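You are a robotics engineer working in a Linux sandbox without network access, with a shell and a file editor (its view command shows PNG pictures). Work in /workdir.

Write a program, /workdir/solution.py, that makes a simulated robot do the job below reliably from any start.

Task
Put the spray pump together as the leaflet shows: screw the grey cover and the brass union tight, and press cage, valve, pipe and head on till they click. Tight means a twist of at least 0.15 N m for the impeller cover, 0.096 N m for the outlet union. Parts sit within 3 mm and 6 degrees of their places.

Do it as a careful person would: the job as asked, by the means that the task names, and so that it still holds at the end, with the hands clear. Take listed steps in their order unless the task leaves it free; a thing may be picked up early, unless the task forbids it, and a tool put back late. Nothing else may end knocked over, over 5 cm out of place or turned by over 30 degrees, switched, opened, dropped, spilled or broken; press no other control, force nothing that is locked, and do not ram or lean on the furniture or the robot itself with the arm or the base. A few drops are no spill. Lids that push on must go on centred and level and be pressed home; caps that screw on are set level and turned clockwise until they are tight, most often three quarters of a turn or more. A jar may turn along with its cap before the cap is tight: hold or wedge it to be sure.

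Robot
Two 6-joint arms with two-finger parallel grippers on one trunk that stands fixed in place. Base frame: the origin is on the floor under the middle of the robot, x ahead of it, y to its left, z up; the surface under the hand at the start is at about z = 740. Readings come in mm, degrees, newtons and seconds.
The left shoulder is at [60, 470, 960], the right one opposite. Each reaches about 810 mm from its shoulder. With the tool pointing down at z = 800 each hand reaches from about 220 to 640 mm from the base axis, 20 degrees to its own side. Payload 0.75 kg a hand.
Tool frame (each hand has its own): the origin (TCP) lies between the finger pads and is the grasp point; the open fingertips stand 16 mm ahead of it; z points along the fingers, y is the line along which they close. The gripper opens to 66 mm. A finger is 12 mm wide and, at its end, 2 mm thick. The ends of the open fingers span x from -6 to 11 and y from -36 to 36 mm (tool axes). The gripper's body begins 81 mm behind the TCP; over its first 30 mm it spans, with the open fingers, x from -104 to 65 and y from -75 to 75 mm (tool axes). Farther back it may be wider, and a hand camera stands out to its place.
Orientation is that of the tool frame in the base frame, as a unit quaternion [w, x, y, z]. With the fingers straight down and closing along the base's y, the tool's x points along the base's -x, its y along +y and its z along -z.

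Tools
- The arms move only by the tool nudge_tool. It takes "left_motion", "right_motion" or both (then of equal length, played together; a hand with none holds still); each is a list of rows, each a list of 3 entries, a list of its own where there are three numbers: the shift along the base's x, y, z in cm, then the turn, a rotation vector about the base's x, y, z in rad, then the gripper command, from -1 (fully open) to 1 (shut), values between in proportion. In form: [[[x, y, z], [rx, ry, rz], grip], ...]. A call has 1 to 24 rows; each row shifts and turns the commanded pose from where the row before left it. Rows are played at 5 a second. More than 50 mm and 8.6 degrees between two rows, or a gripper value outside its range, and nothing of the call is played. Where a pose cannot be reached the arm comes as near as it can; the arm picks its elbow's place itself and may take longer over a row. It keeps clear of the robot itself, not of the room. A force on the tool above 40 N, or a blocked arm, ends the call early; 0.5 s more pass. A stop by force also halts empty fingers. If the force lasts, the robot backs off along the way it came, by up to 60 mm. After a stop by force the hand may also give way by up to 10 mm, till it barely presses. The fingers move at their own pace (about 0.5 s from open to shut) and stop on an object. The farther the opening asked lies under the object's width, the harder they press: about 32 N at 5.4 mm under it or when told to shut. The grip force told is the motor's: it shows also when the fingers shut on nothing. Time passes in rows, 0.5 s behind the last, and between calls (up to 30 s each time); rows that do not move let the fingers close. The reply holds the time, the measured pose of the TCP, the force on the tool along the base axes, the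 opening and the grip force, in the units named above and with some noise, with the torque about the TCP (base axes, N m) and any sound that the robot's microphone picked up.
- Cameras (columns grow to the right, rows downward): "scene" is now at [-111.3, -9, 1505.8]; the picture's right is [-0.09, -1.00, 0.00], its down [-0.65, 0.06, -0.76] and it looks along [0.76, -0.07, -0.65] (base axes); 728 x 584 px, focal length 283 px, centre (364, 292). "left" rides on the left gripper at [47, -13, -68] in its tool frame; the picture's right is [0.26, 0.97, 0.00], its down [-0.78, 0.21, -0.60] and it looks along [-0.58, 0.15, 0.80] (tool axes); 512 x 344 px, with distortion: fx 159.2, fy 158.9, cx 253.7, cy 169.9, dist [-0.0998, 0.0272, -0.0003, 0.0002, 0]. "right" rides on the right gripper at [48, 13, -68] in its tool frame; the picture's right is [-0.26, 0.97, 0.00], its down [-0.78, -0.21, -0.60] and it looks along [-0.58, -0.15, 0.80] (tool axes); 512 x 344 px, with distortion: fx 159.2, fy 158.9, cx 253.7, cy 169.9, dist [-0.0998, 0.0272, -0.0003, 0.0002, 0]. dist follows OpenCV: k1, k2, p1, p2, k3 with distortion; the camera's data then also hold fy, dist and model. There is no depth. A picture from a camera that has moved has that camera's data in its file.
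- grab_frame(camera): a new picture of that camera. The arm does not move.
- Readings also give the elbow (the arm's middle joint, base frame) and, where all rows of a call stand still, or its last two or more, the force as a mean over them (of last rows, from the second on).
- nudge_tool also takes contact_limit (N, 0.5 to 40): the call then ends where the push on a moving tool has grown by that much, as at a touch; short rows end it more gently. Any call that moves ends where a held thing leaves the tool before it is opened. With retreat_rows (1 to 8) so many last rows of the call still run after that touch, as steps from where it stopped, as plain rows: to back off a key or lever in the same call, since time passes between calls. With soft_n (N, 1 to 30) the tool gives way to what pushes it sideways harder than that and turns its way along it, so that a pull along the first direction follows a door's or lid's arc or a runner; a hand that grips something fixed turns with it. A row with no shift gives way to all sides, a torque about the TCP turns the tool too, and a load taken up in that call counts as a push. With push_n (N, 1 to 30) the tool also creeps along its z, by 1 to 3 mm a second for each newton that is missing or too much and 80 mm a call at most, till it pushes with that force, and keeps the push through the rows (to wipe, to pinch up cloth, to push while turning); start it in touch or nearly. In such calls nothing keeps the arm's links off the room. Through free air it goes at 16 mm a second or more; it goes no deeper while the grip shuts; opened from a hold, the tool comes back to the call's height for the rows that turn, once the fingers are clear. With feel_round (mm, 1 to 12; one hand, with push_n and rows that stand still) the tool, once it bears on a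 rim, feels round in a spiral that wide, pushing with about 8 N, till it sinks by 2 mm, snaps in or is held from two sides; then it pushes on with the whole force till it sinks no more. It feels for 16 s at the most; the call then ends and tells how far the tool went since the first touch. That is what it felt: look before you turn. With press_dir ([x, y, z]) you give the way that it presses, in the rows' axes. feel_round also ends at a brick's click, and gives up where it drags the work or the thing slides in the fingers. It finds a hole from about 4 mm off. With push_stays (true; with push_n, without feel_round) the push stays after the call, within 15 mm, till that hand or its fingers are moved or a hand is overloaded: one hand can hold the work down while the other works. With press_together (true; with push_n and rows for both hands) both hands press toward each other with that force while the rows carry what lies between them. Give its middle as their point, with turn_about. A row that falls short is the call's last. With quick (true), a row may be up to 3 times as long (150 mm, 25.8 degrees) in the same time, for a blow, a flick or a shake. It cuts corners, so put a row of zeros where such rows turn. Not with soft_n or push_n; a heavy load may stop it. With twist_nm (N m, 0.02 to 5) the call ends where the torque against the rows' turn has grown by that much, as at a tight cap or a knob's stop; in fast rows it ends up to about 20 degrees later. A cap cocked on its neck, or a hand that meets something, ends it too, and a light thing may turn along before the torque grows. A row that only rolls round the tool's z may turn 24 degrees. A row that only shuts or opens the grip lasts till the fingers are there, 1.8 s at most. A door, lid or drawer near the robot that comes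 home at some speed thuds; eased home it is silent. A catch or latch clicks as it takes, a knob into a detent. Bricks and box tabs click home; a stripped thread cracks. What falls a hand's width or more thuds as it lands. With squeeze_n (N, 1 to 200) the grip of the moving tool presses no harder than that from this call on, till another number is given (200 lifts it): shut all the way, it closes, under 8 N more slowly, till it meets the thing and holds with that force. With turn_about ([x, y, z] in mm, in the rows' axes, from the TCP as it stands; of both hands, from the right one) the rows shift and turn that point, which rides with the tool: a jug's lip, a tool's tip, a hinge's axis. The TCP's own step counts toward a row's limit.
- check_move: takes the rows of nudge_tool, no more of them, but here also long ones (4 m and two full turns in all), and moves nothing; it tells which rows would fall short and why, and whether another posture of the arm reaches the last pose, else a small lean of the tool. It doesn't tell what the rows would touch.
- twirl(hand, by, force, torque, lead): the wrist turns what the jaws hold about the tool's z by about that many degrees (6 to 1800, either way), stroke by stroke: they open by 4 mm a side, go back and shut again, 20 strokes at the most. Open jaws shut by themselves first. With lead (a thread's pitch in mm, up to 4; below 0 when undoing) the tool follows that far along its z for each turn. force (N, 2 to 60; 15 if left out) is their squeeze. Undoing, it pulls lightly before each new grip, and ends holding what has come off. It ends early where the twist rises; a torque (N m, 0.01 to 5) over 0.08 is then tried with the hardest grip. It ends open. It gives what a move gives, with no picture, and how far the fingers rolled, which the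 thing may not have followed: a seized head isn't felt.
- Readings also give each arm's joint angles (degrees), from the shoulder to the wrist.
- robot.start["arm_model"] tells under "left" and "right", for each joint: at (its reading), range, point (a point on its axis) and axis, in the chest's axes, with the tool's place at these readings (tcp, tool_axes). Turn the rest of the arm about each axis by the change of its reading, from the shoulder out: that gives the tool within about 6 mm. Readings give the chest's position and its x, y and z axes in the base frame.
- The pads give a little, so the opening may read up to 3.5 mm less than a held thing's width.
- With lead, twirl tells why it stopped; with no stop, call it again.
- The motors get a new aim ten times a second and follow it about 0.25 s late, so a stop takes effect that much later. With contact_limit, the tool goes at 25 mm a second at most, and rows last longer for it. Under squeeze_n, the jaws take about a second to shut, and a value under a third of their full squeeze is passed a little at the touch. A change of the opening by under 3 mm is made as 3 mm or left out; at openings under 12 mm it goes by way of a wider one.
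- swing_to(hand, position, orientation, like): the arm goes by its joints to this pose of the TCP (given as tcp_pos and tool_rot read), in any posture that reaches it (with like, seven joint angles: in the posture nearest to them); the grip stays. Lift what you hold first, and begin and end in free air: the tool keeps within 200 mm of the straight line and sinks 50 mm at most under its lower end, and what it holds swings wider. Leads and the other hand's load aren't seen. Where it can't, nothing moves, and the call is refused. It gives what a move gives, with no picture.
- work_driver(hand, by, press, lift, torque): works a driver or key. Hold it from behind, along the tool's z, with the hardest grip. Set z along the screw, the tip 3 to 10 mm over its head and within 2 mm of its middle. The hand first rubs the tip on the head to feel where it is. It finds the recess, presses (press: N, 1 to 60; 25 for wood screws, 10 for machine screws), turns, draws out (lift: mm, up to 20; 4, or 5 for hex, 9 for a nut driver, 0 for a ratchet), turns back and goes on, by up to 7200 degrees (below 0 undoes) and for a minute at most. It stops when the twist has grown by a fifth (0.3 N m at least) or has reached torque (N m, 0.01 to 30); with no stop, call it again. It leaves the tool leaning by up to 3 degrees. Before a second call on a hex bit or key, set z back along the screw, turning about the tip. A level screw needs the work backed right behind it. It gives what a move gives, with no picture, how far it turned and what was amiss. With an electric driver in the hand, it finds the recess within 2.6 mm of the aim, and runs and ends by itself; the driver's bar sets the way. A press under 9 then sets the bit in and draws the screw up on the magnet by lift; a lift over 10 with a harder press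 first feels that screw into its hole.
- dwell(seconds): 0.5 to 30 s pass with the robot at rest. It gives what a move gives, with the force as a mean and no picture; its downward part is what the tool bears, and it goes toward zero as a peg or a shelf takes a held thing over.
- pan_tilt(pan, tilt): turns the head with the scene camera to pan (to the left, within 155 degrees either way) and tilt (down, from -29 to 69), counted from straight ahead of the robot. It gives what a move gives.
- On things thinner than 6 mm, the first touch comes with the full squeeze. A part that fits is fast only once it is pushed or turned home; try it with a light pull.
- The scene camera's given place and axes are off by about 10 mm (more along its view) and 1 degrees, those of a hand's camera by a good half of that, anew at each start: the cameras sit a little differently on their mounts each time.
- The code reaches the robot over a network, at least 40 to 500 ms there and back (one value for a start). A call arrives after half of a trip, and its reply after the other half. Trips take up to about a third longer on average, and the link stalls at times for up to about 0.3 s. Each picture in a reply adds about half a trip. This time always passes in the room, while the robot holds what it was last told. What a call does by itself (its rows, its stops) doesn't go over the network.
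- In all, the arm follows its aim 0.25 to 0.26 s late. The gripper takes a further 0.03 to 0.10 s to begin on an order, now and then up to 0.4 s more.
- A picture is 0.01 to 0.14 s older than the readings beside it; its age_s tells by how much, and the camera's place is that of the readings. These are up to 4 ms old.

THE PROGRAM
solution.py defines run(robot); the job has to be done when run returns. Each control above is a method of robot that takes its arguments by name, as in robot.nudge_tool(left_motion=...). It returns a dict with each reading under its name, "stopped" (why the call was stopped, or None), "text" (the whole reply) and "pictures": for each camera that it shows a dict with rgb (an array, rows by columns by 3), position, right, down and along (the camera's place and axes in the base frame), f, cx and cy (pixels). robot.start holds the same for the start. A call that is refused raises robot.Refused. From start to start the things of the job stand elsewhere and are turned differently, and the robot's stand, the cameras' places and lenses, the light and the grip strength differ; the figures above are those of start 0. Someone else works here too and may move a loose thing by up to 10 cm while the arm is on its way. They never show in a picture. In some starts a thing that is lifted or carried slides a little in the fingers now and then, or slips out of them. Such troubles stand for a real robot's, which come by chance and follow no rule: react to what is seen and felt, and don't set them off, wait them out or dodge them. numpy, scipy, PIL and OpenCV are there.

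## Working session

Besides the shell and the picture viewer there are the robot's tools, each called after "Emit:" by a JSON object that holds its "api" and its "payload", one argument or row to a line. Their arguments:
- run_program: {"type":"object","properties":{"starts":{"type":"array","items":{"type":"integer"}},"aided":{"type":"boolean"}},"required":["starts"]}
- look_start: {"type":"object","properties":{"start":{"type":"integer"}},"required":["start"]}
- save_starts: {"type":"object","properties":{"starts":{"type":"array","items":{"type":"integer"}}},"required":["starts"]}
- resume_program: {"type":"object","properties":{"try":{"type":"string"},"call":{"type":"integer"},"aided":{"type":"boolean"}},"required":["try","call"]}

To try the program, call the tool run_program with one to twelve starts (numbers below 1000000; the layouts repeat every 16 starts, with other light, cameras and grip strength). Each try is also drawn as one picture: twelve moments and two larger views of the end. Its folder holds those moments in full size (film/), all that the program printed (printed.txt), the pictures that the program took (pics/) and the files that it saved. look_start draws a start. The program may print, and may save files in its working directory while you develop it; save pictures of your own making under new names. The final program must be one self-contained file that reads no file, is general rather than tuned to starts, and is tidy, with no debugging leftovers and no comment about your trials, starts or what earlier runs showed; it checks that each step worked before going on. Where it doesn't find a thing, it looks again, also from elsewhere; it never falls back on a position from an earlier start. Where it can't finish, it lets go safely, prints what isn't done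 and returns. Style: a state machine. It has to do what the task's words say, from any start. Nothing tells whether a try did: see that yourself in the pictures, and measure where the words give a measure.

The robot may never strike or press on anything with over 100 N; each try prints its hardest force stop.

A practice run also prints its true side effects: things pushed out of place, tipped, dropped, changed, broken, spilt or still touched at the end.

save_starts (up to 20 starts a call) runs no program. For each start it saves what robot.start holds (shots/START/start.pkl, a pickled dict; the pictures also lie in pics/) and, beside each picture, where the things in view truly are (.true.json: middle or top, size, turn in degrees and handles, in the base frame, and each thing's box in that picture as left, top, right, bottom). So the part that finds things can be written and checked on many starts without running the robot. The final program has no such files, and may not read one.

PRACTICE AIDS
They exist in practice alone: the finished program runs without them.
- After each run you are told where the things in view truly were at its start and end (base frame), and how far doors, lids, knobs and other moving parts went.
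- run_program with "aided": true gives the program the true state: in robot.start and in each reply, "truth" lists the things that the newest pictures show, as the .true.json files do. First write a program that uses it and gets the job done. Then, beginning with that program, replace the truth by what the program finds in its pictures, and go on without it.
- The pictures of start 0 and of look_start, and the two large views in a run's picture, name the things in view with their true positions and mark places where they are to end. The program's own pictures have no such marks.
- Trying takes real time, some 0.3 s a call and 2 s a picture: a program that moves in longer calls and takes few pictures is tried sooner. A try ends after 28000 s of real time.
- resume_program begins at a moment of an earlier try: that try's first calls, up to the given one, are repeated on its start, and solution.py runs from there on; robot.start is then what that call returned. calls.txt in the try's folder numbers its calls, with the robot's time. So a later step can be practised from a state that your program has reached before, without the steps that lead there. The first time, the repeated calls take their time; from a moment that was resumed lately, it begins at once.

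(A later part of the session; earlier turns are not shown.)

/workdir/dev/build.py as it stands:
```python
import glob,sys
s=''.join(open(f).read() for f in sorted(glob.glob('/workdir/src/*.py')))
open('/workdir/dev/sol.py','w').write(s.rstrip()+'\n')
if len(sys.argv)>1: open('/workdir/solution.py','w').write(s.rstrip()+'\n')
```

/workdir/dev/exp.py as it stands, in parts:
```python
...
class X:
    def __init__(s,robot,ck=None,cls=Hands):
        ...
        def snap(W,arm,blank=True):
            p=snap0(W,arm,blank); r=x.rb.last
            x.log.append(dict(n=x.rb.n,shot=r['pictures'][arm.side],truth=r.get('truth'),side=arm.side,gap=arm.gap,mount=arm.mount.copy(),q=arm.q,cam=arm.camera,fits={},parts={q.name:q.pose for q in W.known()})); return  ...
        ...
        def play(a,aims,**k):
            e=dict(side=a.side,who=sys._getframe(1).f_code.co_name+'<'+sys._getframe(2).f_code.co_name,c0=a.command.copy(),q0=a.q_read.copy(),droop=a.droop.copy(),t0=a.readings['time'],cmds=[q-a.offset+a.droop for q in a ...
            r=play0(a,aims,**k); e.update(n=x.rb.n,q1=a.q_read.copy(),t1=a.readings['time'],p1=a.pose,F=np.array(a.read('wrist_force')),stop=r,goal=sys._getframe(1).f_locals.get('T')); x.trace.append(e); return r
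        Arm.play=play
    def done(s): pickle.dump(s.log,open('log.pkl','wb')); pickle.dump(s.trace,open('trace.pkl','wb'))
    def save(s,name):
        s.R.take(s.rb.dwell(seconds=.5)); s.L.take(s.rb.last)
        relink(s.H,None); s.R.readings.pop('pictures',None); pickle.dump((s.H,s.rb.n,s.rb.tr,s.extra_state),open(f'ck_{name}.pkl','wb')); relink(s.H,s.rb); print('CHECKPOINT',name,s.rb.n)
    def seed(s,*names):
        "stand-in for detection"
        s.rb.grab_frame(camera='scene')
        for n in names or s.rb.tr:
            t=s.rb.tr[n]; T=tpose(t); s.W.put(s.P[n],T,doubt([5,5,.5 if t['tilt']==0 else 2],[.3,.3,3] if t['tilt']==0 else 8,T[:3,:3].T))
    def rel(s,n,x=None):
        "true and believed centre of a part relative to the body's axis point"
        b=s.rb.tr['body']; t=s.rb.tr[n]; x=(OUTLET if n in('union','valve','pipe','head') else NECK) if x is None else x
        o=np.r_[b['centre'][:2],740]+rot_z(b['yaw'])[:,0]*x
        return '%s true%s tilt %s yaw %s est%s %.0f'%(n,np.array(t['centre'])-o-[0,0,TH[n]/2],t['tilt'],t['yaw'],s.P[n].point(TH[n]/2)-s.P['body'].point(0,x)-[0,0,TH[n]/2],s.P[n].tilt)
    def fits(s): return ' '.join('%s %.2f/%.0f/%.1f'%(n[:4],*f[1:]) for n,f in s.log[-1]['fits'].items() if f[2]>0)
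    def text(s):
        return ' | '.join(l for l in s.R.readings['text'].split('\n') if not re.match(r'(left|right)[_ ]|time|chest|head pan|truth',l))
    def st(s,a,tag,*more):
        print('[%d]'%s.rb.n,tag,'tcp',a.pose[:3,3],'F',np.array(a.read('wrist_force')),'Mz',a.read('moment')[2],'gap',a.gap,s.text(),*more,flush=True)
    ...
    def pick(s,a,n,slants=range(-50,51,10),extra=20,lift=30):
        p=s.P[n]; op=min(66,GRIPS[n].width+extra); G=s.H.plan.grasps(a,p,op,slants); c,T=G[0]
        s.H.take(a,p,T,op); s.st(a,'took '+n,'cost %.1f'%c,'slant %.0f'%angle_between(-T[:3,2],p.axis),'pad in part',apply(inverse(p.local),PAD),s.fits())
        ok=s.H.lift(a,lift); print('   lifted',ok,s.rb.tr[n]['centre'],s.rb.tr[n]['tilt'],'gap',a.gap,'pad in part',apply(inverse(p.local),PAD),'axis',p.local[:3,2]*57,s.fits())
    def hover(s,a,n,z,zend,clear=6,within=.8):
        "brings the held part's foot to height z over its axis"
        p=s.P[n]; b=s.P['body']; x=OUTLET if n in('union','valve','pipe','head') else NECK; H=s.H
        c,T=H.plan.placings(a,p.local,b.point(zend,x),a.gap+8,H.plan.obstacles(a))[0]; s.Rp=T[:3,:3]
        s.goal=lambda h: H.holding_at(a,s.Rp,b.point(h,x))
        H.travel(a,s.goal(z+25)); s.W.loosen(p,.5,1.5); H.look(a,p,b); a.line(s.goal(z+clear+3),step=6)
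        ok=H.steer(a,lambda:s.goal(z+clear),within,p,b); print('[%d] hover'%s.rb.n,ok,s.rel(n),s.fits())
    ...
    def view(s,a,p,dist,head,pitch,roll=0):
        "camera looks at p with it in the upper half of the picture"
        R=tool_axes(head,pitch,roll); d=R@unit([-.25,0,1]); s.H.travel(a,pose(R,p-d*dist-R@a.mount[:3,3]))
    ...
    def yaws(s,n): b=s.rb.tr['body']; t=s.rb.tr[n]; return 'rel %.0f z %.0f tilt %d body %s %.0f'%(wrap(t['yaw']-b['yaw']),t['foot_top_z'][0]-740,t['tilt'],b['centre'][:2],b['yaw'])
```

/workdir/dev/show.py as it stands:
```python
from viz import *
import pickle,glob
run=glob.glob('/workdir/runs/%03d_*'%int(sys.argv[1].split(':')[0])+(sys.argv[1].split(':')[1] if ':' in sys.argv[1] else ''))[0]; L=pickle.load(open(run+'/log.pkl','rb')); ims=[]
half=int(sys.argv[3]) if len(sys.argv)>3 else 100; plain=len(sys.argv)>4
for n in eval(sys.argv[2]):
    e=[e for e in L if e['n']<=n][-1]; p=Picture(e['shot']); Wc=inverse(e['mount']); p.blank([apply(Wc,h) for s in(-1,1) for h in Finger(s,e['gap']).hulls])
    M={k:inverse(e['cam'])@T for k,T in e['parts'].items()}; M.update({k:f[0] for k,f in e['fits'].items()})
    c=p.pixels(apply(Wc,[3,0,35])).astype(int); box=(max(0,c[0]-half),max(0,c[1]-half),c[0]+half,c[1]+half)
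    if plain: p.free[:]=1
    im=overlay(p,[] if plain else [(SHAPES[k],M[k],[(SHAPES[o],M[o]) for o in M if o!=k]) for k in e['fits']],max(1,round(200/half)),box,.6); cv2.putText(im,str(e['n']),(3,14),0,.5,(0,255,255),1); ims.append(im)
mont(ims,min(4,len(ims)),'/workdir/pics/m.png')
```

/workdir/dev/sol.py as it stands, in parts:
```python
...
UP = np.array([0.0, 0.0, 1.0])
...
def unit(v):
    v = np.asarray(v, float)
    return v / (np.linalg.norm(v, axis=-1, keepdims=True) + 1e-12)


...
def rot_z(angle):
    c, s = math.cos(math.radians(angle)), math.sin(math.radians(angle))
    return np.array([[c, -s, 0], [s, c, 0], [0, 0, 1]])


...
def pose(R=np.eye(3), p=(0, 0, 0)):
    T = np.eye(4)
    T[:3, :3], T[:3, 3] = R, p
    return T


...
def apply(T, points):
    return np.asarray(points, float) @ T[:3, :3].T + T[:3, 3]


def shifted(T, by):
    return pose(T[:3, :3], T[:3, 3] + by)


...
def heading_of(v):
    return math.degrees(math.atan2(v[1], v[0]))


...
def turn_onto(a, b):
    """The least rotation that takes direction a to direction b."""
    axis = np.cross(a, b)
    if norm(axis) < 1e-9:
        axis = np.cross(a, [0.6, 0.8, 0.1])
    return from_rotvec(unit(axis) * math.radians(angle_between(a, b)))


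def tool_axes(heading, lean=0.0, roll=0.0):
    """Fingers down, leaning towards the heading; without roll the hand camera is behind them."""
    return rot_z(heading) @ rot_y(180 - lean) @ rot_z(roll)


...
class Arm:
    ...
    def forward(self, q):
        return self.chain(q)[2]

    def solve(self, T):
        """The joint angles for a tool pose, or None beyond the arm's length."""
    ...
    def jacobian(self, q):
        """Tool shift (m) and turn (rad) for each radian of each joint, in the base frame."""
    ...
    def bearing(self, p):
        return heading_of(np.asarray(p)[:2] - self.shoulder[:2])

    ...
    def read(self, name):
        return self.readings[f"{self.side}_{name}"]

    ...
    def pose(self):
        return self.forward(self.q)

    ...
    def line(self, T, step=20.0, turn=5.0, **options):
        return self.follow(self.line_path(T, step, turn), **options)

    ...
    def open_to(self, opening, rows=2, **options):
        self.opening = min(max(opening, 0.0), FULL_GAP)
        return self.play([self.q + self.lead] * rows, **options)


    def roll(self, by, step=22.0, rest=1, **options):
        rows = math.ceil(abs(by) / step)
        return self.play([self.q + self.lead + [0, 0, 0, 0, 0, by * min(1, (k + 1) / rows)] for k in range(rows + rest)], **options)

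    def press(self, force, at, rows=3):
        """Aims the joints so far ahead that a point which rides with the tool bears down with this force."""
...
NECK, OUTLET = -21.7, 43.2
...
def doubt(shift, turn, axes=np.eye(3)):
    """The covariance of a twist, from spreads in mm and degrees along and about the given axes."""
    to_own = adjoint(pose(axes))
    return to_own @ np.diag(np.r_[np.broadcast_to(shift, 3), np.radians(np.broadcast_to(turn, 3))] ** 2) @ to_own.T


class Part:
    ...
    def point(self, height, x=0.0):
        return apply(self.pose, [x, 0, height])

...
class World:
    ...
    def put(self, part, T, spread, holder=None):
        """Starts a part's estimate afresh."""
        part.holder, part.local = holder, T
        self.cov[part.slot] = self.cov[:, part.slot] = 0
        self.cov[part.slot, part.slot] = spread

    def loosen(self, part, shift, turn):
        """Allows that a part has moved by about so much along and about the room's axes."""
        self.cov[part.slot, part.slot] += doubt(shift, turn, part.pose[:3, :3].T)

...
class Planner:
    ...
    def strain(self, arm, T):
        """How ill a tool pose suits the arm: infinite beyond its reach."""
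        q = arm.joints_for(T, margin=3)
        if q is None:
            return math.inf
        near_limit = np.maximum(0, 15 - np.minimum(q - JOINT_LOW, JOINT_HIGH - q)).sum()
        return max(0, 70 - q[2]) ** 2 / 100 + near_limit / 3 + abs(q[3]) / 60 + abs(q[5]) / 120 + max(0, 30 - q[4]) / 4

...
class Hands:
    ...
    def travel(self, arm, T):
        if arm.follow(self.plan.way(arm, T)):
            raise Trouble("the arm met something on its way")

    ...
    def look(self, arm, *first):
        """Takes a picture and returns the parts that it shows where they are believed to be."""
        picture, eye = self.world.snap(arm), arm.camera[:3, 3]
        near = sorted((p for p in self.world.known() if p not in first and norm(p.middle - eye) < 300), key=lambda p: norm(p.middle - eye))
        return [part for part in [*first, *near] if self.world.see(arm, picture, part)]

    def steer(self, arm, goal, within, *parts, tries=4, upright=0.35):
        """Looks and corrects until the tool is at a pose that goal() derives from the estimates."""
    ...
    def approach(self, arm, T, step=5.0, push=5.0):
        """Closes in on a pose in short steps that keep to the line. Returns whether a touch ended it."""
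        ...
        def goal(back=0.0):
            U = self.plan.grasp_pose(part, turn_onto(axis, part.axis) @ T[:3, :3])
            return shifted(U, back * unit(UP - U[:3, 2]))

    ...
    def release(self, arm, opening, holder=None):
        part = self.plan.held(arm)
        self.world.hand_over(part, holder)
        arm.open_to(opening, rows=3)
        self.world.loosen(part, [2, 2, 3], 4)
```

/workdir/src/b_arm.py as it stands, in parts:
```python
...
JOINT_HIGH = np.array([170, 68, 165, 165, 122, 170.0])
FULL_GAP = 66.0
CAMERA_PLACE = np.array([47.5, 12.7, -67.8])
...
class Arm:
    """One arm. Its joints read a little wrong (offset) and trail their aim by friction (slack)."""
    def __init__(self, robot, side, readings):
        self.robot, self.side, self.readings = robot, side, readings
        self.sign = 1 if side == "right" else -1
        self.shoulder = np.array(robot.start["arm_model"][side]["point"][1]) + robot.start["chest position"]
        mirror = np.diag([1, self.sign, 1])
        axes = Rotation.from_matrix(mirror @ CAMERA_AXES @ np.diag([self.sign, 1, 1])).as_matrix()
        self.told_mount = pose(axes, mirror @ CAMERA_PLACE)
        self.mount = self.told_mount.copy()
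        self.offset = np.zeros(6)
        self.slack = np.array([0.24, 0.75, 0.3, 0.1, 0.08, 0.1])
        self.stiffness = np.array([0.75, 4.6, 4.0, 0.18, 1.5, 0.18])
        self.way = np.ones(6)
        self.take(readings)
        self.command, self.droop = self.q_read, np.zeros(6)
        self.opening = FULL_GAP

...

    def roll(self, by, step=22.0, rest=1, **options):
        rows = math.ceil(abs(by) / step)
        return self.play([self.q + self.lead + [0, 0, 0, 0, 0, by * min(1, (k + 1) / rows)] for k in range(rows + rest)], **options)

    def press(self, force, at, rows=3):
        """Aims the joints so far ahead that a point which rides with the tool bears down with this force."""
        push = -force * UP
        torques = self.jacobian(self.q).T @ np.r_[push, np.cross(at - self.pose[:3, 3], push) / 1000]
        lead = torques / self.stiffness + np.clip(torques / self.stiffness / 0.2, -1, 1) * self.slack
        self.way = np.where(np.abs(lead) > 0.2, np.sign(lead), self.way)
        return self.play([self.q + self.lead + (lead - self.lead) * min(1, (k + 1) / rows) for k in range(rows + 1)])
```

```bash
cd /workdir; cat >> dev/exp.py <<'EOF'
    def relay(s,a,n,spot=(400,-250)):
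        "lays a lying part down nearer, with a handy heading"
        H,p=s.H,s.P[n]; s.pick(a,n,slants=[-90,90,-100,100,-110,110],extra=16,lift=40)
        opts=[]
        for h in (100,110,120,130,290,300,310):
            R=a.pose[:3,:3]; ax=R@p.local[:3,2]; R=rot_z(h-heading_of(ax))@R; ax=R@p.local[:3,2]; R=turn_onto(ax,unit(ax*[1,1,0]))@R
            T=pose(R,np.array([*spot,740])-R@apply(p.local,[0,0,p.height/2])); T[2,3]+=740-apply(T@p.local,p.rims)[:,2].min()
            opts.append((H.plan.strain(a,T),h,T))
        c,h,T=min(opts,key=lambda o:o[0]); H.travel(a,shifted(T,[0,0,35])); a.line(shifted(T,[0,0,8]),step=6); H.look(a,p); print(s.rb.tr[n]['centre'],p.middle)
        t=H.approach(a,shifted(T,[0,0,0]),step=3); H.look(a,p); s.st(a,'laid',t,c,h,s.rb.tr[n]['centre'],p.middle)
        H.release(a,a.gap+16); a.line(shifted(a.pose,[0,0,35]),step=8); H.look(a,p); t=s.rb.tr[n]; print('   lies',t['centre'],t['tilt'],t['yaw'],p.middle,p.tilt,heading_of(p.axis),s.fits())
EOF
cat > solution.py <<'EOF'
import sys; sys.path.insert(0,'/workdir/dev')
from exp import *
def run(robot):
    x=X(robot,'/workdir/runs/038_start3/ck_cage.pkl'); R,L,H,P=x.R,x.L,x.H,x.P; b=P['body']
    try:
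        x.seed('body')
        n='union'; p=P[n]
        x.view(R,b.point(50,OUTLET),170,R.bearing(b.middle),20); H.look(R,b); print(x.fits())
        x.relay(R,n); x.save('unionlaid')
        x.pick(R,n,slants=[-50],extra=16,lift=40); x.save('unionup')
        x.hover(R,n,56,48,clear=4); x.save('unionhover')
        t=H.approach(R,x.goal(44),step=3); H.look(R,p,b); x.st(R,'on',t,x.rel(n),x.fits()); x.save('unionon')
        H.release(R,R.gap+14,b); x.W.snap(R); print(x.rel(n))
        R.line(shifted(R.pose,40*unit(UP-R.pose[:3,2])),step=6); H.look(R,p,b); print(x.rel(n),x.fits()); x.save('unionin')
    finally: x.done()
EOF
```

```text
(no output)
```

Emit:
{"api": "resume_program", "payload": {
  "try": "038_start3",
  "call": 550,
  "aided": true
}}

```text
start 3: the program ran to its end; ended at 739 s after 78 calls; force stops 0; side effects: none; picture: runs/040_start3/film.png
truly, at the start (base frame, mm): pump body middle [593.0, -45.0, 771.0], turned 16.0 degrees; impeller middle [481.0, 110.0, 774.0], turned -2.0 degrees; seal ring middle [517.0, 186.0, 763.0], turned -90.0 degrees; coarse filter ring middle [592.0, 68.0, 756.0], turned -97.0 degrees; fine filter ring middle [579.0, 202.0, 755.0], turned 101.0 degrees; impeller cover middle [517.0, 269.0, 769.0], turned -90.0 degrees; filter cage middle [596.0, 285.0, 765.0], turned -59.0 degrees; outlet union middle [547.0, -190.0, 762.0], turned 162.0 degrees; check valve middle [498.0, -337.0, 753.0], turned 158.0 degrees; riser pipe middle [597.0, -211.0, 783.0], turned -90.0 degrees; spray head middle [557.0, -314.0, 764.0], turned 59.0 degrees; folded yellow t-shirt middle [570.0, 776.0, 750.0], turned -91.0 degrees; riser board middle [559.0, -249.0, 750.0], turned -90.0 degrees
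truly, at the end (base frame, mm): pump body middle [289.0, 2.0, 771.0], turned -78.0 degrees; seal ring middle [284.0, 23.0, 794.0], turned -138.0 degrees; coarse filter ring middle [285.0, 23.0, 815.0], turned 148.0 degrees; fine filter ring middle [285.0, 24.0, 828.0], turned 64.0 degrees; impeller cover middle [284.0, 23.0, 815.0], turned -115.0 degrees; filter cage middle [284.0, 23.0, 824.0], turned -109.0 degrees; outlet union middle [298.0, -40.0, 810.0], turned -124.0 degrees; check valve middle [497.0, -337.0, 753.0], turned 158.0 degrees; riser pipe middle [596.0, -211.0, 783.0], turned -90.0 degrees; spray head middle [556.0, -314.0, 764.0], turned 60.0 degrees; riser board middle [558.0, -249.0, 750.0], turned -90.0 degrees; filter board middle [558.0, 187.0, 752.0], turned -90.0 degrees
body 0.76/165/0.6 cage 0.72/52/0.9 cove 0.95/28/0.4 seal 0.78/15/0.2
[572] took union tcp [ 549.1 -190.8  774.2] F [-3.1 -1.4  2.4] Mz 0.03 gap 24.5  cost 24.0 slant 100 pad in part [ 0.8 -0.3 17. ] unio 0.74/41/1.0 pipe 0.70/34/0.3
   lifted True [546.0, -189.0, 797.0] 90 gap 24.5 pad in part [ 0.9 -0.2 17. ] axis [-56.3  -0.    8.6] unio 0.93/41/0.5 pipe 0.78/72/1.6
[394.0, -249.0, 755.0] [ 396.  -250.6  755.6]
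[582] laid tcp [ 399.7 -248.3  764.8] F [-4.3 -1.7 11.4] Mz 0.04 gap 24.5  True 0.9055262264226515 100 [397.0, -247.0, 753.0] [ 399.6 -249.6  753.4]
   lies [397.0, -247.0, 753.0] 90 -170.0 [ 399.5 -249.5  754.2] 90.32133248645196 100.10889993865098 unio 0.89/63/0.4 pipe 0.97/28/0.2
CHECKPOINT unionlaid 586
[601] took union tcp [ 397.6 -243.7  763. ] F [-0.6 -1.8  1.7] Mz 0.08 gap 24.5  cost 11.7 slant 50 pad in part [-0.1  0.6 15.6] unio 0.42/40/1.1 head 0.61/25/0.5
   lifted True [398.0, -245.0, 793.0] 90 gap 24.5 pad in part [ 1.   0.5 15.4] axis [ 44.1   2.7 -36.1] unio 0.53/40/1.5 valv 0.50/53/1.2 head 0.72/77/0.8
CHECKPOINT unionup 604
[611] hover True union true[-1.   1.3 60. ] tilt 3 yaw -120.0 est[ 0.4  0.2 61.7] 0 unio 0.71/40/0.3 body 0.75/112/0.8 cage 0.89/52/1.0 cove 0.74/36/0.6 seal 0.93/14/0.2
CHECKPOINT unionhover 612
[622] on tcp [308.  -47.3 814.2] F [ 0.4 -3.8  8. ] Mz 0.1 gap 24.7  True union true[-1.  -0.7 53. ] tilt 0 yaw -124.0 est[ 0.8 -0.6 54.4] 1 unio 0.58/40/0.5 body 0.71/124/1.3 cage 0.94/45/1.1 cove 0.66/36/0.5 seal 1.00/15/0.4
CHECKPOINT unionon 623
union true[ 0.   0.3 53. ] tilt 0 yaw -124.0 est[ 1.1 -1.  54.8] 1
union true[ 0.   0.3 53. ] tilt 0 yaw -124.0 est[ 1.9 -1.3 56.2] 2 unio 0.80/56/0.8 body 0.84/137/0.8 cage 0.88/72/0.9 cove 0.78/37/0.3 seal 0.88/16/0.3
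CHECKPOINT unionin 628
```

```bash
cd /workdir/dev; python3 show.py 40 "[572,585,601,603,611,622,625,628]" 70 plain
```

```text
(no output)
```

View /workdir/pics/m.png

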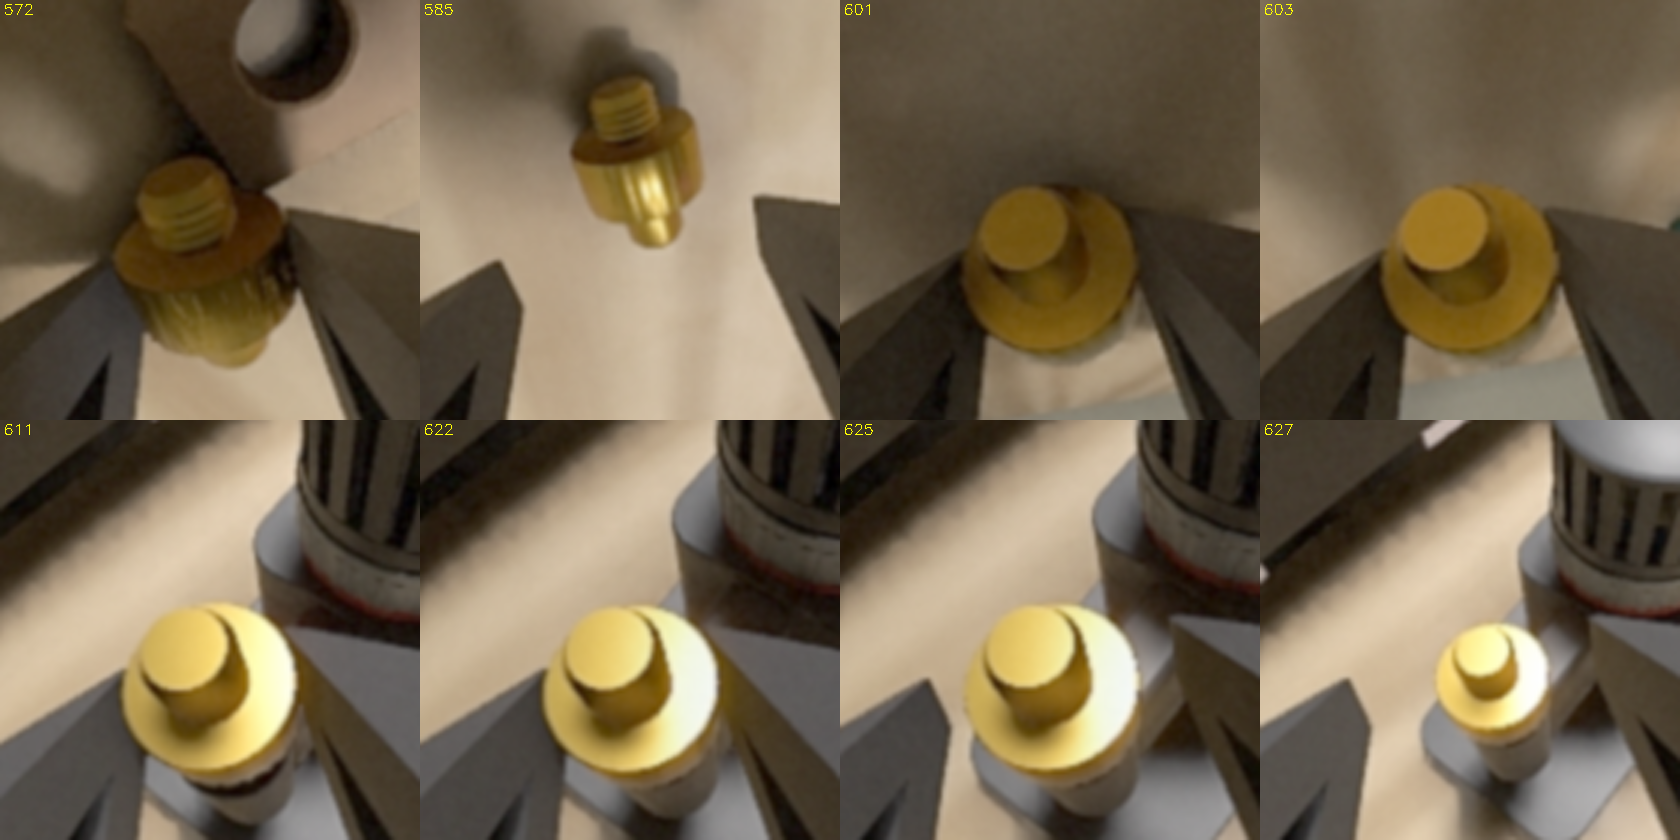

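```bash
cd /workdir; cat > solution.py <<'EOF'
import sys; sys.path.insert(0,'/workdir/dev')
from exp import *
def run(robot):
    x=X(robot,'/workdir/runs/040_start3/ck_unionin.pkl'); R,L,H,P=x.R,x.L,x.H,x.P; b=P['body']; p=P['union']
    def s(tag): x.W.snap(R); print(x.rb.n,tag,R.pose[:3,3],np.array(R.read('wrist_force')),R.read('moment')[2],R.gap,R.q[5].round(),x.yaws('union'),x.text())
    try:
        x.W.put(p,pose(p=[OUTLET,0,53]),doubt([.3,.3,1],1),b)
        q=R.solve(pose(tool_axes(R.bearing(p.middle)),p.point(13)+[0,0,16+40])); q[5]=-160; R.opening=34; H.travel(R,R.forward(q)); H.look(R,p,b)
        Rr=R.forward(q)[:3,:3]; g=lambda h=0: pose(Rr,p.point(13+h)+[0,0,16]); R.line(g(22),step=6); H.steer(R,lambda:g(22),1,p,b); H.approach(R,g()); x.save('uniongrip')
        for k in range(5):
            if k: R.roll(-160-R.q[5])
            Rr=R.pose[:3,:3]; Rr=turn_onto(Rr[:,2],-UP)@Rr
            ok=H.steer(R,g,1,p,b); R.open_to(0,rows=2,squeeze_n=200); R.press(8,p.middle); s('pressed')
            st=R.roll(320,16,twist_nm=.1); s('rolled')
            if st: break
            R.press(0,p.middle); R.open_to(33); x.W.loosen(b,[2,2,0],[0,0,2]); x.W.loosen(p,[0,0,2],0)
        R.press(12,p.middle)
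        for k in range(5): R.roll(4,2); s('tight')
        R.press(0,p.middle); R.open_to(33); R.line(shifted(R.pose,[0,0,40]),step=8); H.look(R,b,p); print(x.rel('union'),x.fits()); x.save('uniontight')
    finally: x.done()
EOF
```

```text
(no output)
```

Emit:
{"api": "resume_program", "payload": {
  "try": "040_start3",
  "call": 628,
  "aided": true
}}

```text
start 3: the program ran to its end; ended at 872 s after 106 calls; force stops 0; side effects: none; picture: runs/041_start3/film.png
truly, at the start (base frame, mm): pump body middle [593.0, -45.0, 771.0], turned 16.0 degrees; impeller middle [481.0, 110.0, 774.0], turned -2.0 degrees; seal ring middle [517.0, 186.0, 763.0], turned -90.0 degrees; coarse filter ring middle [592.0, 68.0, 756.0], turned -97.0 degrees; fine filter ring middle [579.0, 202.0, 755.0], turned 101.0 degrees; impeller cover middle [517.0, 269.0, 769.0], turned -90.0 degrees; filter cage middle [596.0, 285.0, 765.0], turned -59.0 degrees; outlet union middle [547.0, -190.0, 762.0], turned 162.0 degrees; check valve middle [498.0, -337.0, 753.0], turned 158.0 degrees; riser pipe middle [597.0, -211.0, 783.0], turned -90.0 degrees; spray head middle [557.0, -314.0, 764.0], turned 59.0 degrees; folded yellow t-shirt middle [570.0, 776.0, 750.0], turned -91.0 degrees; riser board middle [559.0, -249.0, 750.0], turned -90.0 degrees
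truly, at the end (base frame, mm): pump body middle [293.0, 0.0, 771.0], turned -83.0 degrees; seal ring middle [290.0, 22.0, 794.0], turned -142.0 degrees; coarse filter ring middle [290.0, 22.0, 815.0], turned 144.0 degrees; fine filter ring middle [290.0, 22.0, 828.0], turned 60.0 degrees; impeller cover middle [290.0, 22.0, 815.0], turned -119.0 degrees; filter cage middle [290.0, 22.0, 824.0], turned -114.0 degrees; outlet union middle [298.0, -42.0, 804.0], turned -127.0 degrees; riser pipe middle [596.0, -211.0, 783.0], turned -90.0 degrees; spray head middle [556.0, -314.0, 764.0], turned 60.0 degrees; riser board middle [558.0, -249.0, 750.0], turned -90.0 degrees; filter board middle [558.0, 187.0, 752.0], turned -90.0 degrees
CHECKPOINT uniongrip 644
648 pressed [298.5 -41.1 820.5] [ 1.   2.3 13.8] 0.07 24.5 -159.0 rel -46 z 53 tilt 0 body [289.0, 2.0] -78 
650 rolled [299.2 -41.4 818.4] [2.6 3.  8.9] 0.06 24.5 160.0 rel -4 z 51 tilt 0 body [289.0, 1.0] -79 
672 pressed [299.8 -40.9 818.3] [ 3.2  3.6 11.8] -0.01 24.5 -160.0 rel -4 z 51 tilt 0 body [289.0, 2.0] -79 
674 rolled [299.1 -40.5 817. ] [ 2.3  3.3 12.4] 0.07 24.3 159.0 rel 37 z 49 tilt 0 body [289.0, 2.0] -79 
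694 pressed [300.4 -40.2 816.9] [ 2.9  3.5 12.7] -0.02 24.3 -159.0 rel 36 z 49 tilt 0 body [289.0, 2.0] -79 
696 rolled [300.2 -41.2 814.8] [ 2.2  1.9 11.2] 0.14 24.3 161.0 rel 82 z 48 tilt 0 body [293.0, 0.0] -83 
715 pressed [301.7 -41.5 817.1] [ 1.5  2.1 13.2] 0.02 24.3 -161.0 rel 82 z 48 tilt 0 body [293.0, 0.0] -83 
718 rolled [300.8 -46.3 816.3] [ 0.4 -0.6  7.2] -0.04 24.3 -42.0 rel -38 z 47 tilt 0 body [293.0, 0.0] -83 
721 tight [300.9 -46.6 815.8] [ 0.4 -1.5 25.8] 0.13 24.3 -39.0 rel -40 z 47 tilt 0 body [293.0, 0.0] -83 
723 tight [300.7 -46.5 815.7] [ 0.4 -1.2 25.6] 0.24 24.3 -35.0 rel -44 z 47 tilt 0 body [293.0, 0.0] -83 
725 tight [300.5 -47.1 814.4] [-0.5 -0.8 24.9] 0.27 24.5 -31.0 rel -44 z 47 tilt 0 body [293.0, 0.0] -83 
727 tight [300.4 -47.6 814.1] [ 0.  -0.3 26.3] 0.48 24.3 -28.0 rel -44 z 47 tilt 0 body [293.0, 0.0] -83 
729 tight [299.8 -48.3 813.9] [-2.1 -4.3 25.7] 0.5 24.0 -23.0 rel -44 z 47 tilt 0 body [293.0, 0.0] -83 
union true[-0.3  0.9 47. ] tilt 0 yaw -127.0 est[ 0.4  0.4 48.8] 0 body 0.76/106/0.6 unio 0.36/53/0.7 cage 0.88/48/0.9 cove 0.91/24/0.4 seal 0.76/13/0.3
CHECKPOINT uniontight 734
```

```bash
cd /workdir
cat > solution.py <<'EOF'
import sys; sys.path.insert(0,'/workdir/dev')
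from exp import *
def run(robot):
    x=X(robot,'/workdir/runs/041_start3/ck_uniontight.pkl'); R,L,H,P=x.R,x.L,x.H,x.P; b=P['body']
    try:
        x.W.put(P['union'],pose(p=[OUTLET,0,46.5]),doubt([.3,.3,.5],.5),b)
        n='valve'; p=P[n]
        x.view(R,p.middle,150,R.bearing(p.middle),10); H.look(R,p); print(x.fits(),p.tilt,p.lowest,x.rb.tr[n])
        x.relay(R,n); x.save('valvelaid')
        x.pick(R,n,slants=[-50],extra=16,lift=40); x.save('valveup')
        x.hover(R,n,81,69,clear=4); x.save('valvehover')
        t=H.approach(R,x.goal(66),step=3); H.look(R,p,b); x.st(R,'on',t,x.rel(n),x.fits()); x.save('valveon')
        for f in (5,10,15,20,25,30): R.press(f,p.middle); txt=x.text(); H.look(R,p,b); print('press %d'%f,R.read('wrist_force'),txt,x.rel(n))
        R.press(0,p.middle)
        H.release(R,R.gap+14,b); x.W.snap(R); print(x.rel(n))
        R.line(shifted(R.pose,40*unit(UP-R.pose[:3,2])),step=6); H.look(R,p,b); print(x.rel(n),x.fits()); x.save('valvein')
    finally: x.done()
EOF
```

```text
(no output)
```

Emit:
{"api": "resume_program", "payload": {
  "try": "041_start3",
  "call": 734,
  "aided": true
}}

```text
start 3: the program ran to its end; ended at 973 s after 89 calls; force stops 2, the hardest at 52 N; side effects: none; picture: runs/042_start3/film.png
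truly, at the start (base frame, mm): pump body middle [593.0, -45.0, 771.0], turned 16.0 degrees; impeller middle [481.0, 110.0, 774.0], turned -2.0 degrees; seal ring middle [517.0, 186.0, 763.0], turned -90.0 degrees; coarse filter ring middle [592.0, 68.0, 756.0], turned -97.0 degrees; fine filter ring middle [579.0, 202.0, 755.0], turned 101.0 degrees; impeller cover middle [517.0, 269.0, 769.0], turned -90.0 degrees; filter cage middle [596.0, 285.0, 765.0], turned -59.0 degrees; outlet union middle [547.0, -190.0, 762.0], turned 162.0 degrees; check valve middle [498.0, -337.0, 753.0], turned 158.0 degrees; riser pipe middle [597.0, -211.0, 783.0], turned -90.0 degrees; spray head middle [557.0, -314.0, 764.0], turned 59.0 degrees; folded yellow t-shirt middle [570.0, 776.0, 750.0], turned -91.0 degrees; riser board middle [559.0, -249.0, 750.0], turned -90.0 degrees
truly, at the end (base frame, mm): pump body middle [293.0, -8.0, 771.0], turned -83.0 degrees; seal ring middle [290.0, 14.0, 794.0], turned -142.0 degrees; coarse filter ring middle [290.0, 13.0, 815.0], turned 144.0 degrees; fine filter ring middle [290.0, 13.0, 828.0], turned 59.0 degrees; impeller cover middle [290.0, 14.0, 815.0], turned -119.0 degrees; filter cage middle [290.0, 14.0, 824.0], turned -114.0 degrees; outlet union middle [298.0, -50.0, 804.0], turned -127.0 degrees; check valve middle [298.0, -50.0, 829.0], turned -113.0 degrees; riser pipe middle [596.0, -211.0, 783.0], turned -90.0 degrees; spray head middle [556.0, -314.0, 764.0], turned 60.0 degrees; riser board middle [558.0, -249.0, 750.0], turned -90.0 degrees; filter board middle [558.0, 187.0, 752.0], turned -90.0 degrees
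'name': 'check valve', 'centre': [497.0, -337.0, 753.0], 'size': [22.0, 21.0, 40.0], 'yaw': 158.0, 'tilt': 83, 'foot_top_z': [740.0, 766.0]}
[752] took valve tcp [ 498.7 -337.5  764.7] F [-2.   0.2  0.9] Mz -0.06 gap 20.1  cost 19.0 slant 92 pad in part [-0.1  0.1 20.9] valv 0.70/57/1.4 pipe 0.74/80/0.6
   lifted True [499.0, -336.0, 793.0] 82 gap 20.1 pad in part [ 0.  -0.1 20.9] axis [-57.   -0.5   1.1] valv 0.66/58/0.6 pipe 0.90/87/0.6
[397.0, -249.0, 757.0] [ 398.3 -250.5  756. ]
[762] laid tcp [ 399.1 -246.7  762.2] F [ 0.5 -0.5  3.7] Mz -0.01 gap 20.1  False 0.6022852477235844 100 [398.0, -249.0, 751.0] [ 399.7 -250.6  750.5]
   lies [398.0, -249.0, 751.0] 90 -170.0 [ 399.2 -251.8  750.3] 87.60805240391652 100.15343404036949 valv 0.75/81/0.9 pipe 0.92/26/0.5 unio 0.80/39/1.3
CHECKPOINT valvelaid 766
[785] took valve tcp [ 397.8 -246.9  761.8] F [-2.6 -0.2  2.1] Mz 0.0 gap 20.2  cost 13.8 slant 50 pad in part [-0.5  1.1 19.7] valv 0.45/54/1.4 head 0.48/15/1.3
   lifted True [399.0, -248.0, 791.0] 89 gap 20.2 pad in part [-0.7 -0.2 18.9] axis [ 45.9   0.6 -33.7] valv 0.63/54/1.8 head 0.76/77/1.5
CHECKPOINT valveup 788
[793] hover True valve true[-0.3  1.9 87. ] tilt 2 yaw -119.0 est[-0.1  0.2 87.1] 0 valv 0.49/54/0.7 body 0.98/74/0.8 unio 0.77/19/0.7 cage 0.90/67/0.7 cove 0.67/21/0.2
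CHECKPOINT valvehover 794
[802] on tcp [312.1 -49.1 841.1] F [-0.9 -3.9  7.5] Mz 0.12 gap 20.1  True valve true[ 0.7 -0.1 78. ] tilt 2 yaw -118.0 est[ 0.6 -0.6 77.9] 0 valv 0.44/54/0.7 body 0.84/79/0.4 unio 0.69/16/0.4 cage 0.86/72/0.6 cove 0.69/29/0.3
CHECKPOINT valveon 803
press 5 [-2.0, 4.2, 9.4]  valve true[-0.3 -0.1 75. ] tilt 1 yaw -117.0 est[ 0.1 -0.8 75.4] 1
press 10 [-1.3, 7.7, 19.3]  valve true[-0.3  0.9 74. ] tilt 3 yaw -115.0 est[-0.7 -1.  73.8] 4
press 15 [-1.8, 9.9, 27.7] heard: snap valve true[-0.3 -3.1 70. ] tilt 1 yaw -113.0 est[ 0.2 -4.8 69.8] 9
press 20 [-2.8, 13.4, 35.6]  valve true[ 0.7 -2.1 70. ] tilt 3 yaw -114.0 est[ 2.6 -5.7 68.6] 16
press 25 [1.5, -1.0, 8.1] stops so far: 1, the hardest at 44 N valve true[-0.  -0.2 70. ] tilt 3 yaw -114.0 est[ 1.5 -5.1 68.1] 19
press 30 [0.5, -0.2, 11.0] stops so far: 2, the hardest at 52 N valve true[-0.3  0.9 70. ] tilt 1 yaw -113.0 est[ 1.  -8.  61.7] 26
valve true[-0.3  0.9 69. ] tilt 1 yaw -113.0 est[ 0.9 -8.6 62.2] 26
valve true[-0.3  0.9 69. ] tilt 1 yaw -113.0 est[ 0.9 -8.6 62.2] 26 valv 0.32/69/1.1 body 0.26/69/0.9 unio 0.20/10/0.3 cage 0.31/50/0.4 cove 0.59/33/1.3 seal 0.33/11/0.1
CHECKPOINT valvein 823
```

```bash
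cd /workdir; sed -i "s/F=np.array(a.read('wrist_force')),stop=r/F=np.array(a.read('wrist_force')),M=np.array(a.read('moment')),stop=r/" dev/exp.py
cat > solution.py <<'EOF'
import sys; sys.path.insert(0,'/workdir/dev')
from exp import *
def run(robot):
    x=X(robot,'/workdir/runs/042_start3/ck_valveon.pkl'); R,L,H,P=x.R,x.L,x.H,x.P; b=P['body']
    def tq(tag):
        w=np.r_[R.read('wrist_force'),R.read('moment')]; print(tag,'F',w[:3],'tau',(-R.jacobian(R.q_read).T@w).round(2).tolist(),'err',(R.command-R.q_read).round(2).tolist(),x.text())
    try:
        n='valve'; p=P[n]; tq('on')
        for f in (2,4): R.press(f,p.middle); tq(f)
        R.press(0,p.middle); tq(0)
        H.release(R,R.gap+14,b); x.W.snap(R); print(x.rel(n))
        R.line(shifted(R.pose,40*unit(UP-R.pose[:3,2])),step=6); H.look(R,p,b); print(x.rel(n),x.fits())
        x.pick(R,n,slants=[0],extra=14,lift=0.1); tq('held'); x.save('valvegrip')
        for f in (5,10,15,20,25):
            R.press(f,p.middle); tq(f); snap='snap' in x.text(); H.look(R,p,b); print('   ',x.rel(n))
            if snap: break
        R.press(0,p.middle); H.release(R,R.gap+14,b); R.line(shifted(R.pose,40*UP),step=6); H.look(R,p,b); print(x.rel(n),x.fits()); x.save('valvein')
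    finally: x.done()
EOF
```

```text
(no output)
```

Emit:
{"api": "resume_program", "payload": {
  "try": "042_start3",
  "call": 803,
  "aided": true
}}

```text
start 3: the program ran to its end; ended at 1000 s after 41 calls; force stops 0; side effects: none; picture: runs/043_start3/film.png
truly, at the start (base frame, mm): pump body middle [593.0, -45.0, 771.0], turned 16.0 degrees; impeller middle [481.0, 110.0, 774.0], turned -2.0 degrees; seal ring middle [517.0, 186.0, 763.0], turned -90.0 degrees; coarse filter ring middle [592.0, 68.0, 756.0], turned -97.0 degrees; fine filter ring middle [579.0, 202.0, 755.0], turned 101.0 degrees; impeller cover middle [517.0, 269.0, 769.0], turned -90.0 degrees; filter cage middle [596.0, 285.0, 765.0], turned -59.0 degrees; outlet union middle [547.0, -190.0, 762.0], turned 162.0 degrees; check valve middle [498.0, -337.0, 753.0], turned 158.0 degrees; riser pipe middle [597.0, -211.0, 783.0], turned -90.0 degrees; spray head middle [557.0, -314.0, 764.0], turned 59.0 degrees; folded yellow t-shirt middle [570.0, 776.0, 750.0], turned -91.0 degrees; riser board middle [559.0, -249.0, 750.0], turned -90.0 degrees
truly, at the end (base frame, mm): pump body middle [293.0, 1.0, 771.0], turned -83.0 degrees; impeller cover middle [290.0, 23.0, 815.0], turned -119.0 degrees; filter cage middle [290.0, 23.0, 824.0], turned -114.0 degrees; outlet union middle [298.0, -42.0, 804.0], turned -127.0 degrees; check valve middle [175.0, -15.0, 751.0], turned -100.0 degrees; riser pipe middle [596.0, -211.0, 783.0], turned -90.0 degrees; spray head middle [556.0, -314.0, 764.0], turned 60.0 degrees; riser board middle [558.0, -249.0, 750.0], turned -90.0 degrees; filter board middle [558.0, 187.0, 752.0], turned -90.0 degrees
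on F [-0.8 -5.5  7.6] tau [0.91, 2.87, 0.21, -0.24, -1.71, -0.05] err [0.52, -0.47, -0.32, -0.15, -0.9, 0.11] 
2 F [-3.3 -1.2  4.6] tau [-1.0, 1.81, 0.1, -0.64, -0.98, 0.01] err [-0.22, -0.19, -0.57, -1.1, 0.22, -0.07] 
4 F [-2.1  2.7  9.6] tau [-1.5, 4.59, 2.06, -1.98, -0.91, 0.1] err [-0.43, -0.18, 0.44, -1.92, -0.43, -0.15] 
0 F [-3.2 -2.9  1.1] tau [-0.59, 0.1, -0.84, 0.21, -0.78, 0.03] err [-0.2, -1.06, -0.8, 0.38, 0.31, -0.11] 
valve true[-123.3   29.9   -9. ] tilt 90 yaw -100.0 est[ 0.1 -1.  78.4] 1
valve true[-123.3   26.9   -9. ] tilt 90 yaw -100.0 est[ 0.1 -1.1 78.4] 1 valv 0.26/82/2.3 body 0.83/93/0.6 unio 0.53/28/0.3 cage 0.90/61/0.3 cove 0.47/15/0.1
[826] took valve tcp [297.  -45.2 850.7] F [-1.6 -3.2  1.5] Mz 0.04 gap 0.0  cost 0.1 slant 5 pad in part [-0.5 -0.1 19.3] valv 0.44/41/1.3 unio 0.84/27/0.9 cage 0.84/10/0.4 cove 0.80/20/0.2 seal 0.70/17/0.3 body 0.66/117/1.0
   lifted False [175.0, -15.0, 751.0] 90 gap 0.0 pad in part [-0.5 -0.1 19.3] axis [ -0.5  -0.5 -57. ] valv 0.44/42/1.2 unio 0.80/27/0.5 cage 0.94/10/0.3 cove 0.76/20/0.2 seal 0.67/17/0.3 body 0.68/115/0.9
held F [-1.3 -2.5  1. ] tau [-0.01, 0.12, -0.72, -0.01, -0.6, 0.04] err [0.09, -0.89, -0.25, 0.06, -0.26, 0.02] 
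CHECKPOINT valvegrip 829
5 F [0.5 0.4 2.4] tau [0.08, 1.14, 0.77, 0.11, 0.05, 0.04] err [0.16, -0.54, 0.1, 0.16, -0.1, 0.1] 
    valve true[-123.3   26.9   -9. ] tilt 90 yaw -100.0 est[-9.  -8.5 72.4] 8
10 F [0.7 0.2 1.5] tau [0.22, 0.71, 0.51, 0.14, 0.04, 0.02] err [0.11, -0.67, 0.36, 0.06, -0.35, 0.08] 
    valve true[-123.3   26.9   -9. ] tilt 90 yaw -100.0 est[-13.2 -14.8  59.6] 6
15 F [-0.1  0.9  1.3] tau [-0.23, 0.76, 0.64, -0.05, 0.19, -0.01] err [0.11, -0.73, 0.27, 0.18, -0.02, -0.21] 
    valve true[-123.3   26.9   -9. ] tilt 90 yaw -100.0 est[-19.1 -23.6  40.9] 4
20 F [0.5 0.7 1. ] tau [0.02, 0.51, 0.46, 0.06, 0.06, 0.03] err [0.15, -0.62, -0.05, 0.18, 0.2, -0.33] 
    valve true[-123.3   26.9   -9. ] tilt 90 yaw -100.0 est[-27.2 -35.7  18.2] 2
25 F [-1.3 -2.   1.1] tau [-0.1, 0.06, -0.67, -0.03, -0.45, 0.02] err [0.16, -0.47, -0.48, 0.28, 0.26, -0.18] 
    valve true[-123.3   26.9   -9. ] tilt 90 yaw -100.0 est[-37.3 -52.9  -8. ] 4
valve true[-123.3   26.9   -9. ] tilt 90 yaw -100.0 est[-36.5 -53.9  -7.8] 4 valv 0.01/66/0.2 body 0.55/50/0.3 unio 0.68/49/0.6 cage 1.00/9/0.8
CHECKPOINT valvein 844
```

```bash
cd /workdir
python3 - <<'EOF'
s=open('/workdir/src/b_arm.py').read()
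i=s.index('\n\n    def roll(')
s=s[:i]+'''
    def roll(self, by, step=22.0, rest=1, **options):
        rows = math.ceil(abs(by) / step)
        return self.play([self.q + self.lead + [0, 0, 0, 0, 0, by * min(1, (k + 1) / rows)] for k in range(rows + rest)], **options)

    def press(self, force, at, rows=2):
        """Moves the joints' aims until their torques have a point that rides with the tool bear down with this force."""
        wanted = np.r_[force * UP, np.cross(at - self.pose[:3, 3], force * UP) / 1000]
        missing = self.jacobian(self.q).T @ (np.r_[self.read("wrist_force"), self.read("moment")] - wanted)
        change = missing / JOINT_STIFFNESS * [1, 1, 1, 1, 1, 0]
        self.way = np.where(np.abs(change) > 0.2, np.sign(change), self.way)
        return self.play([self.q + self.lead + change * min(1, (k + 1) / rows) for k in range(rows + 2)])
'''
s=s.replace("        self.stiffness = np.array([0.75, 4.6, 4.0, 0.18, 1.5, 0.18])\n","")
s=s.replace("FULL_GAP = 66.0","JOINT_STIFFNESS = np.array([2.6, 5.0, 2.8, 1.0, 0.9, 1.0])\nFULL_GAP = 66.0")
open('/workdir/src/b_arm.py','w').write(s)
EOF
python3 dev/build.py
cat > solution.py <<'EOF'
import sys; sys.path.insert(0,'/workdir/dev')
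from exp import *
def run(robot):
    x=X(robot,'/workdir/runs/042_start3/ck_valveon.pkl'); R,L,H,P=x.R,x.L,x.H,x.P; b=P['body']
    def home(n):
        p=P[n]
        for f in (6,10,14,18,22,26,30,34,37):
            R.press(f,p.point(10)); txt=x.text(); F=R.read('wrist_force'); H.look(R,p,b); print(f,F,txt,x.rel(n)[len(n):])
            if 'snap' in txt: break
        R.press(0,p.point(10)); print(R.read('wrist_force'))
        H.release(R,min(66,R.gap+14),b); R.line(shifted(R.pose,40*unit(UP-R.pose[:3,2])),step=6); H.look(R,p,b); print(x.rel(n),x.fits(),x.yaws(n)); x.save(n+'in')
    try:
        home('valve')
        for n,z0,z1 in (('pipe',110,97),('head',166,153)):
            x.pick(R,n,slants=[-10,0,10],extra=16,lift=40); x.hover(R,n,z0,z1,clear=4); x.save(n+'hover')
            t=H.approach(R,x.goal(z1),step=3); H.look(R,P[n],b); print('on',t,x.rel(n)); home(n)
    finally: x.done()
EOF
```

```text
(no output)
```

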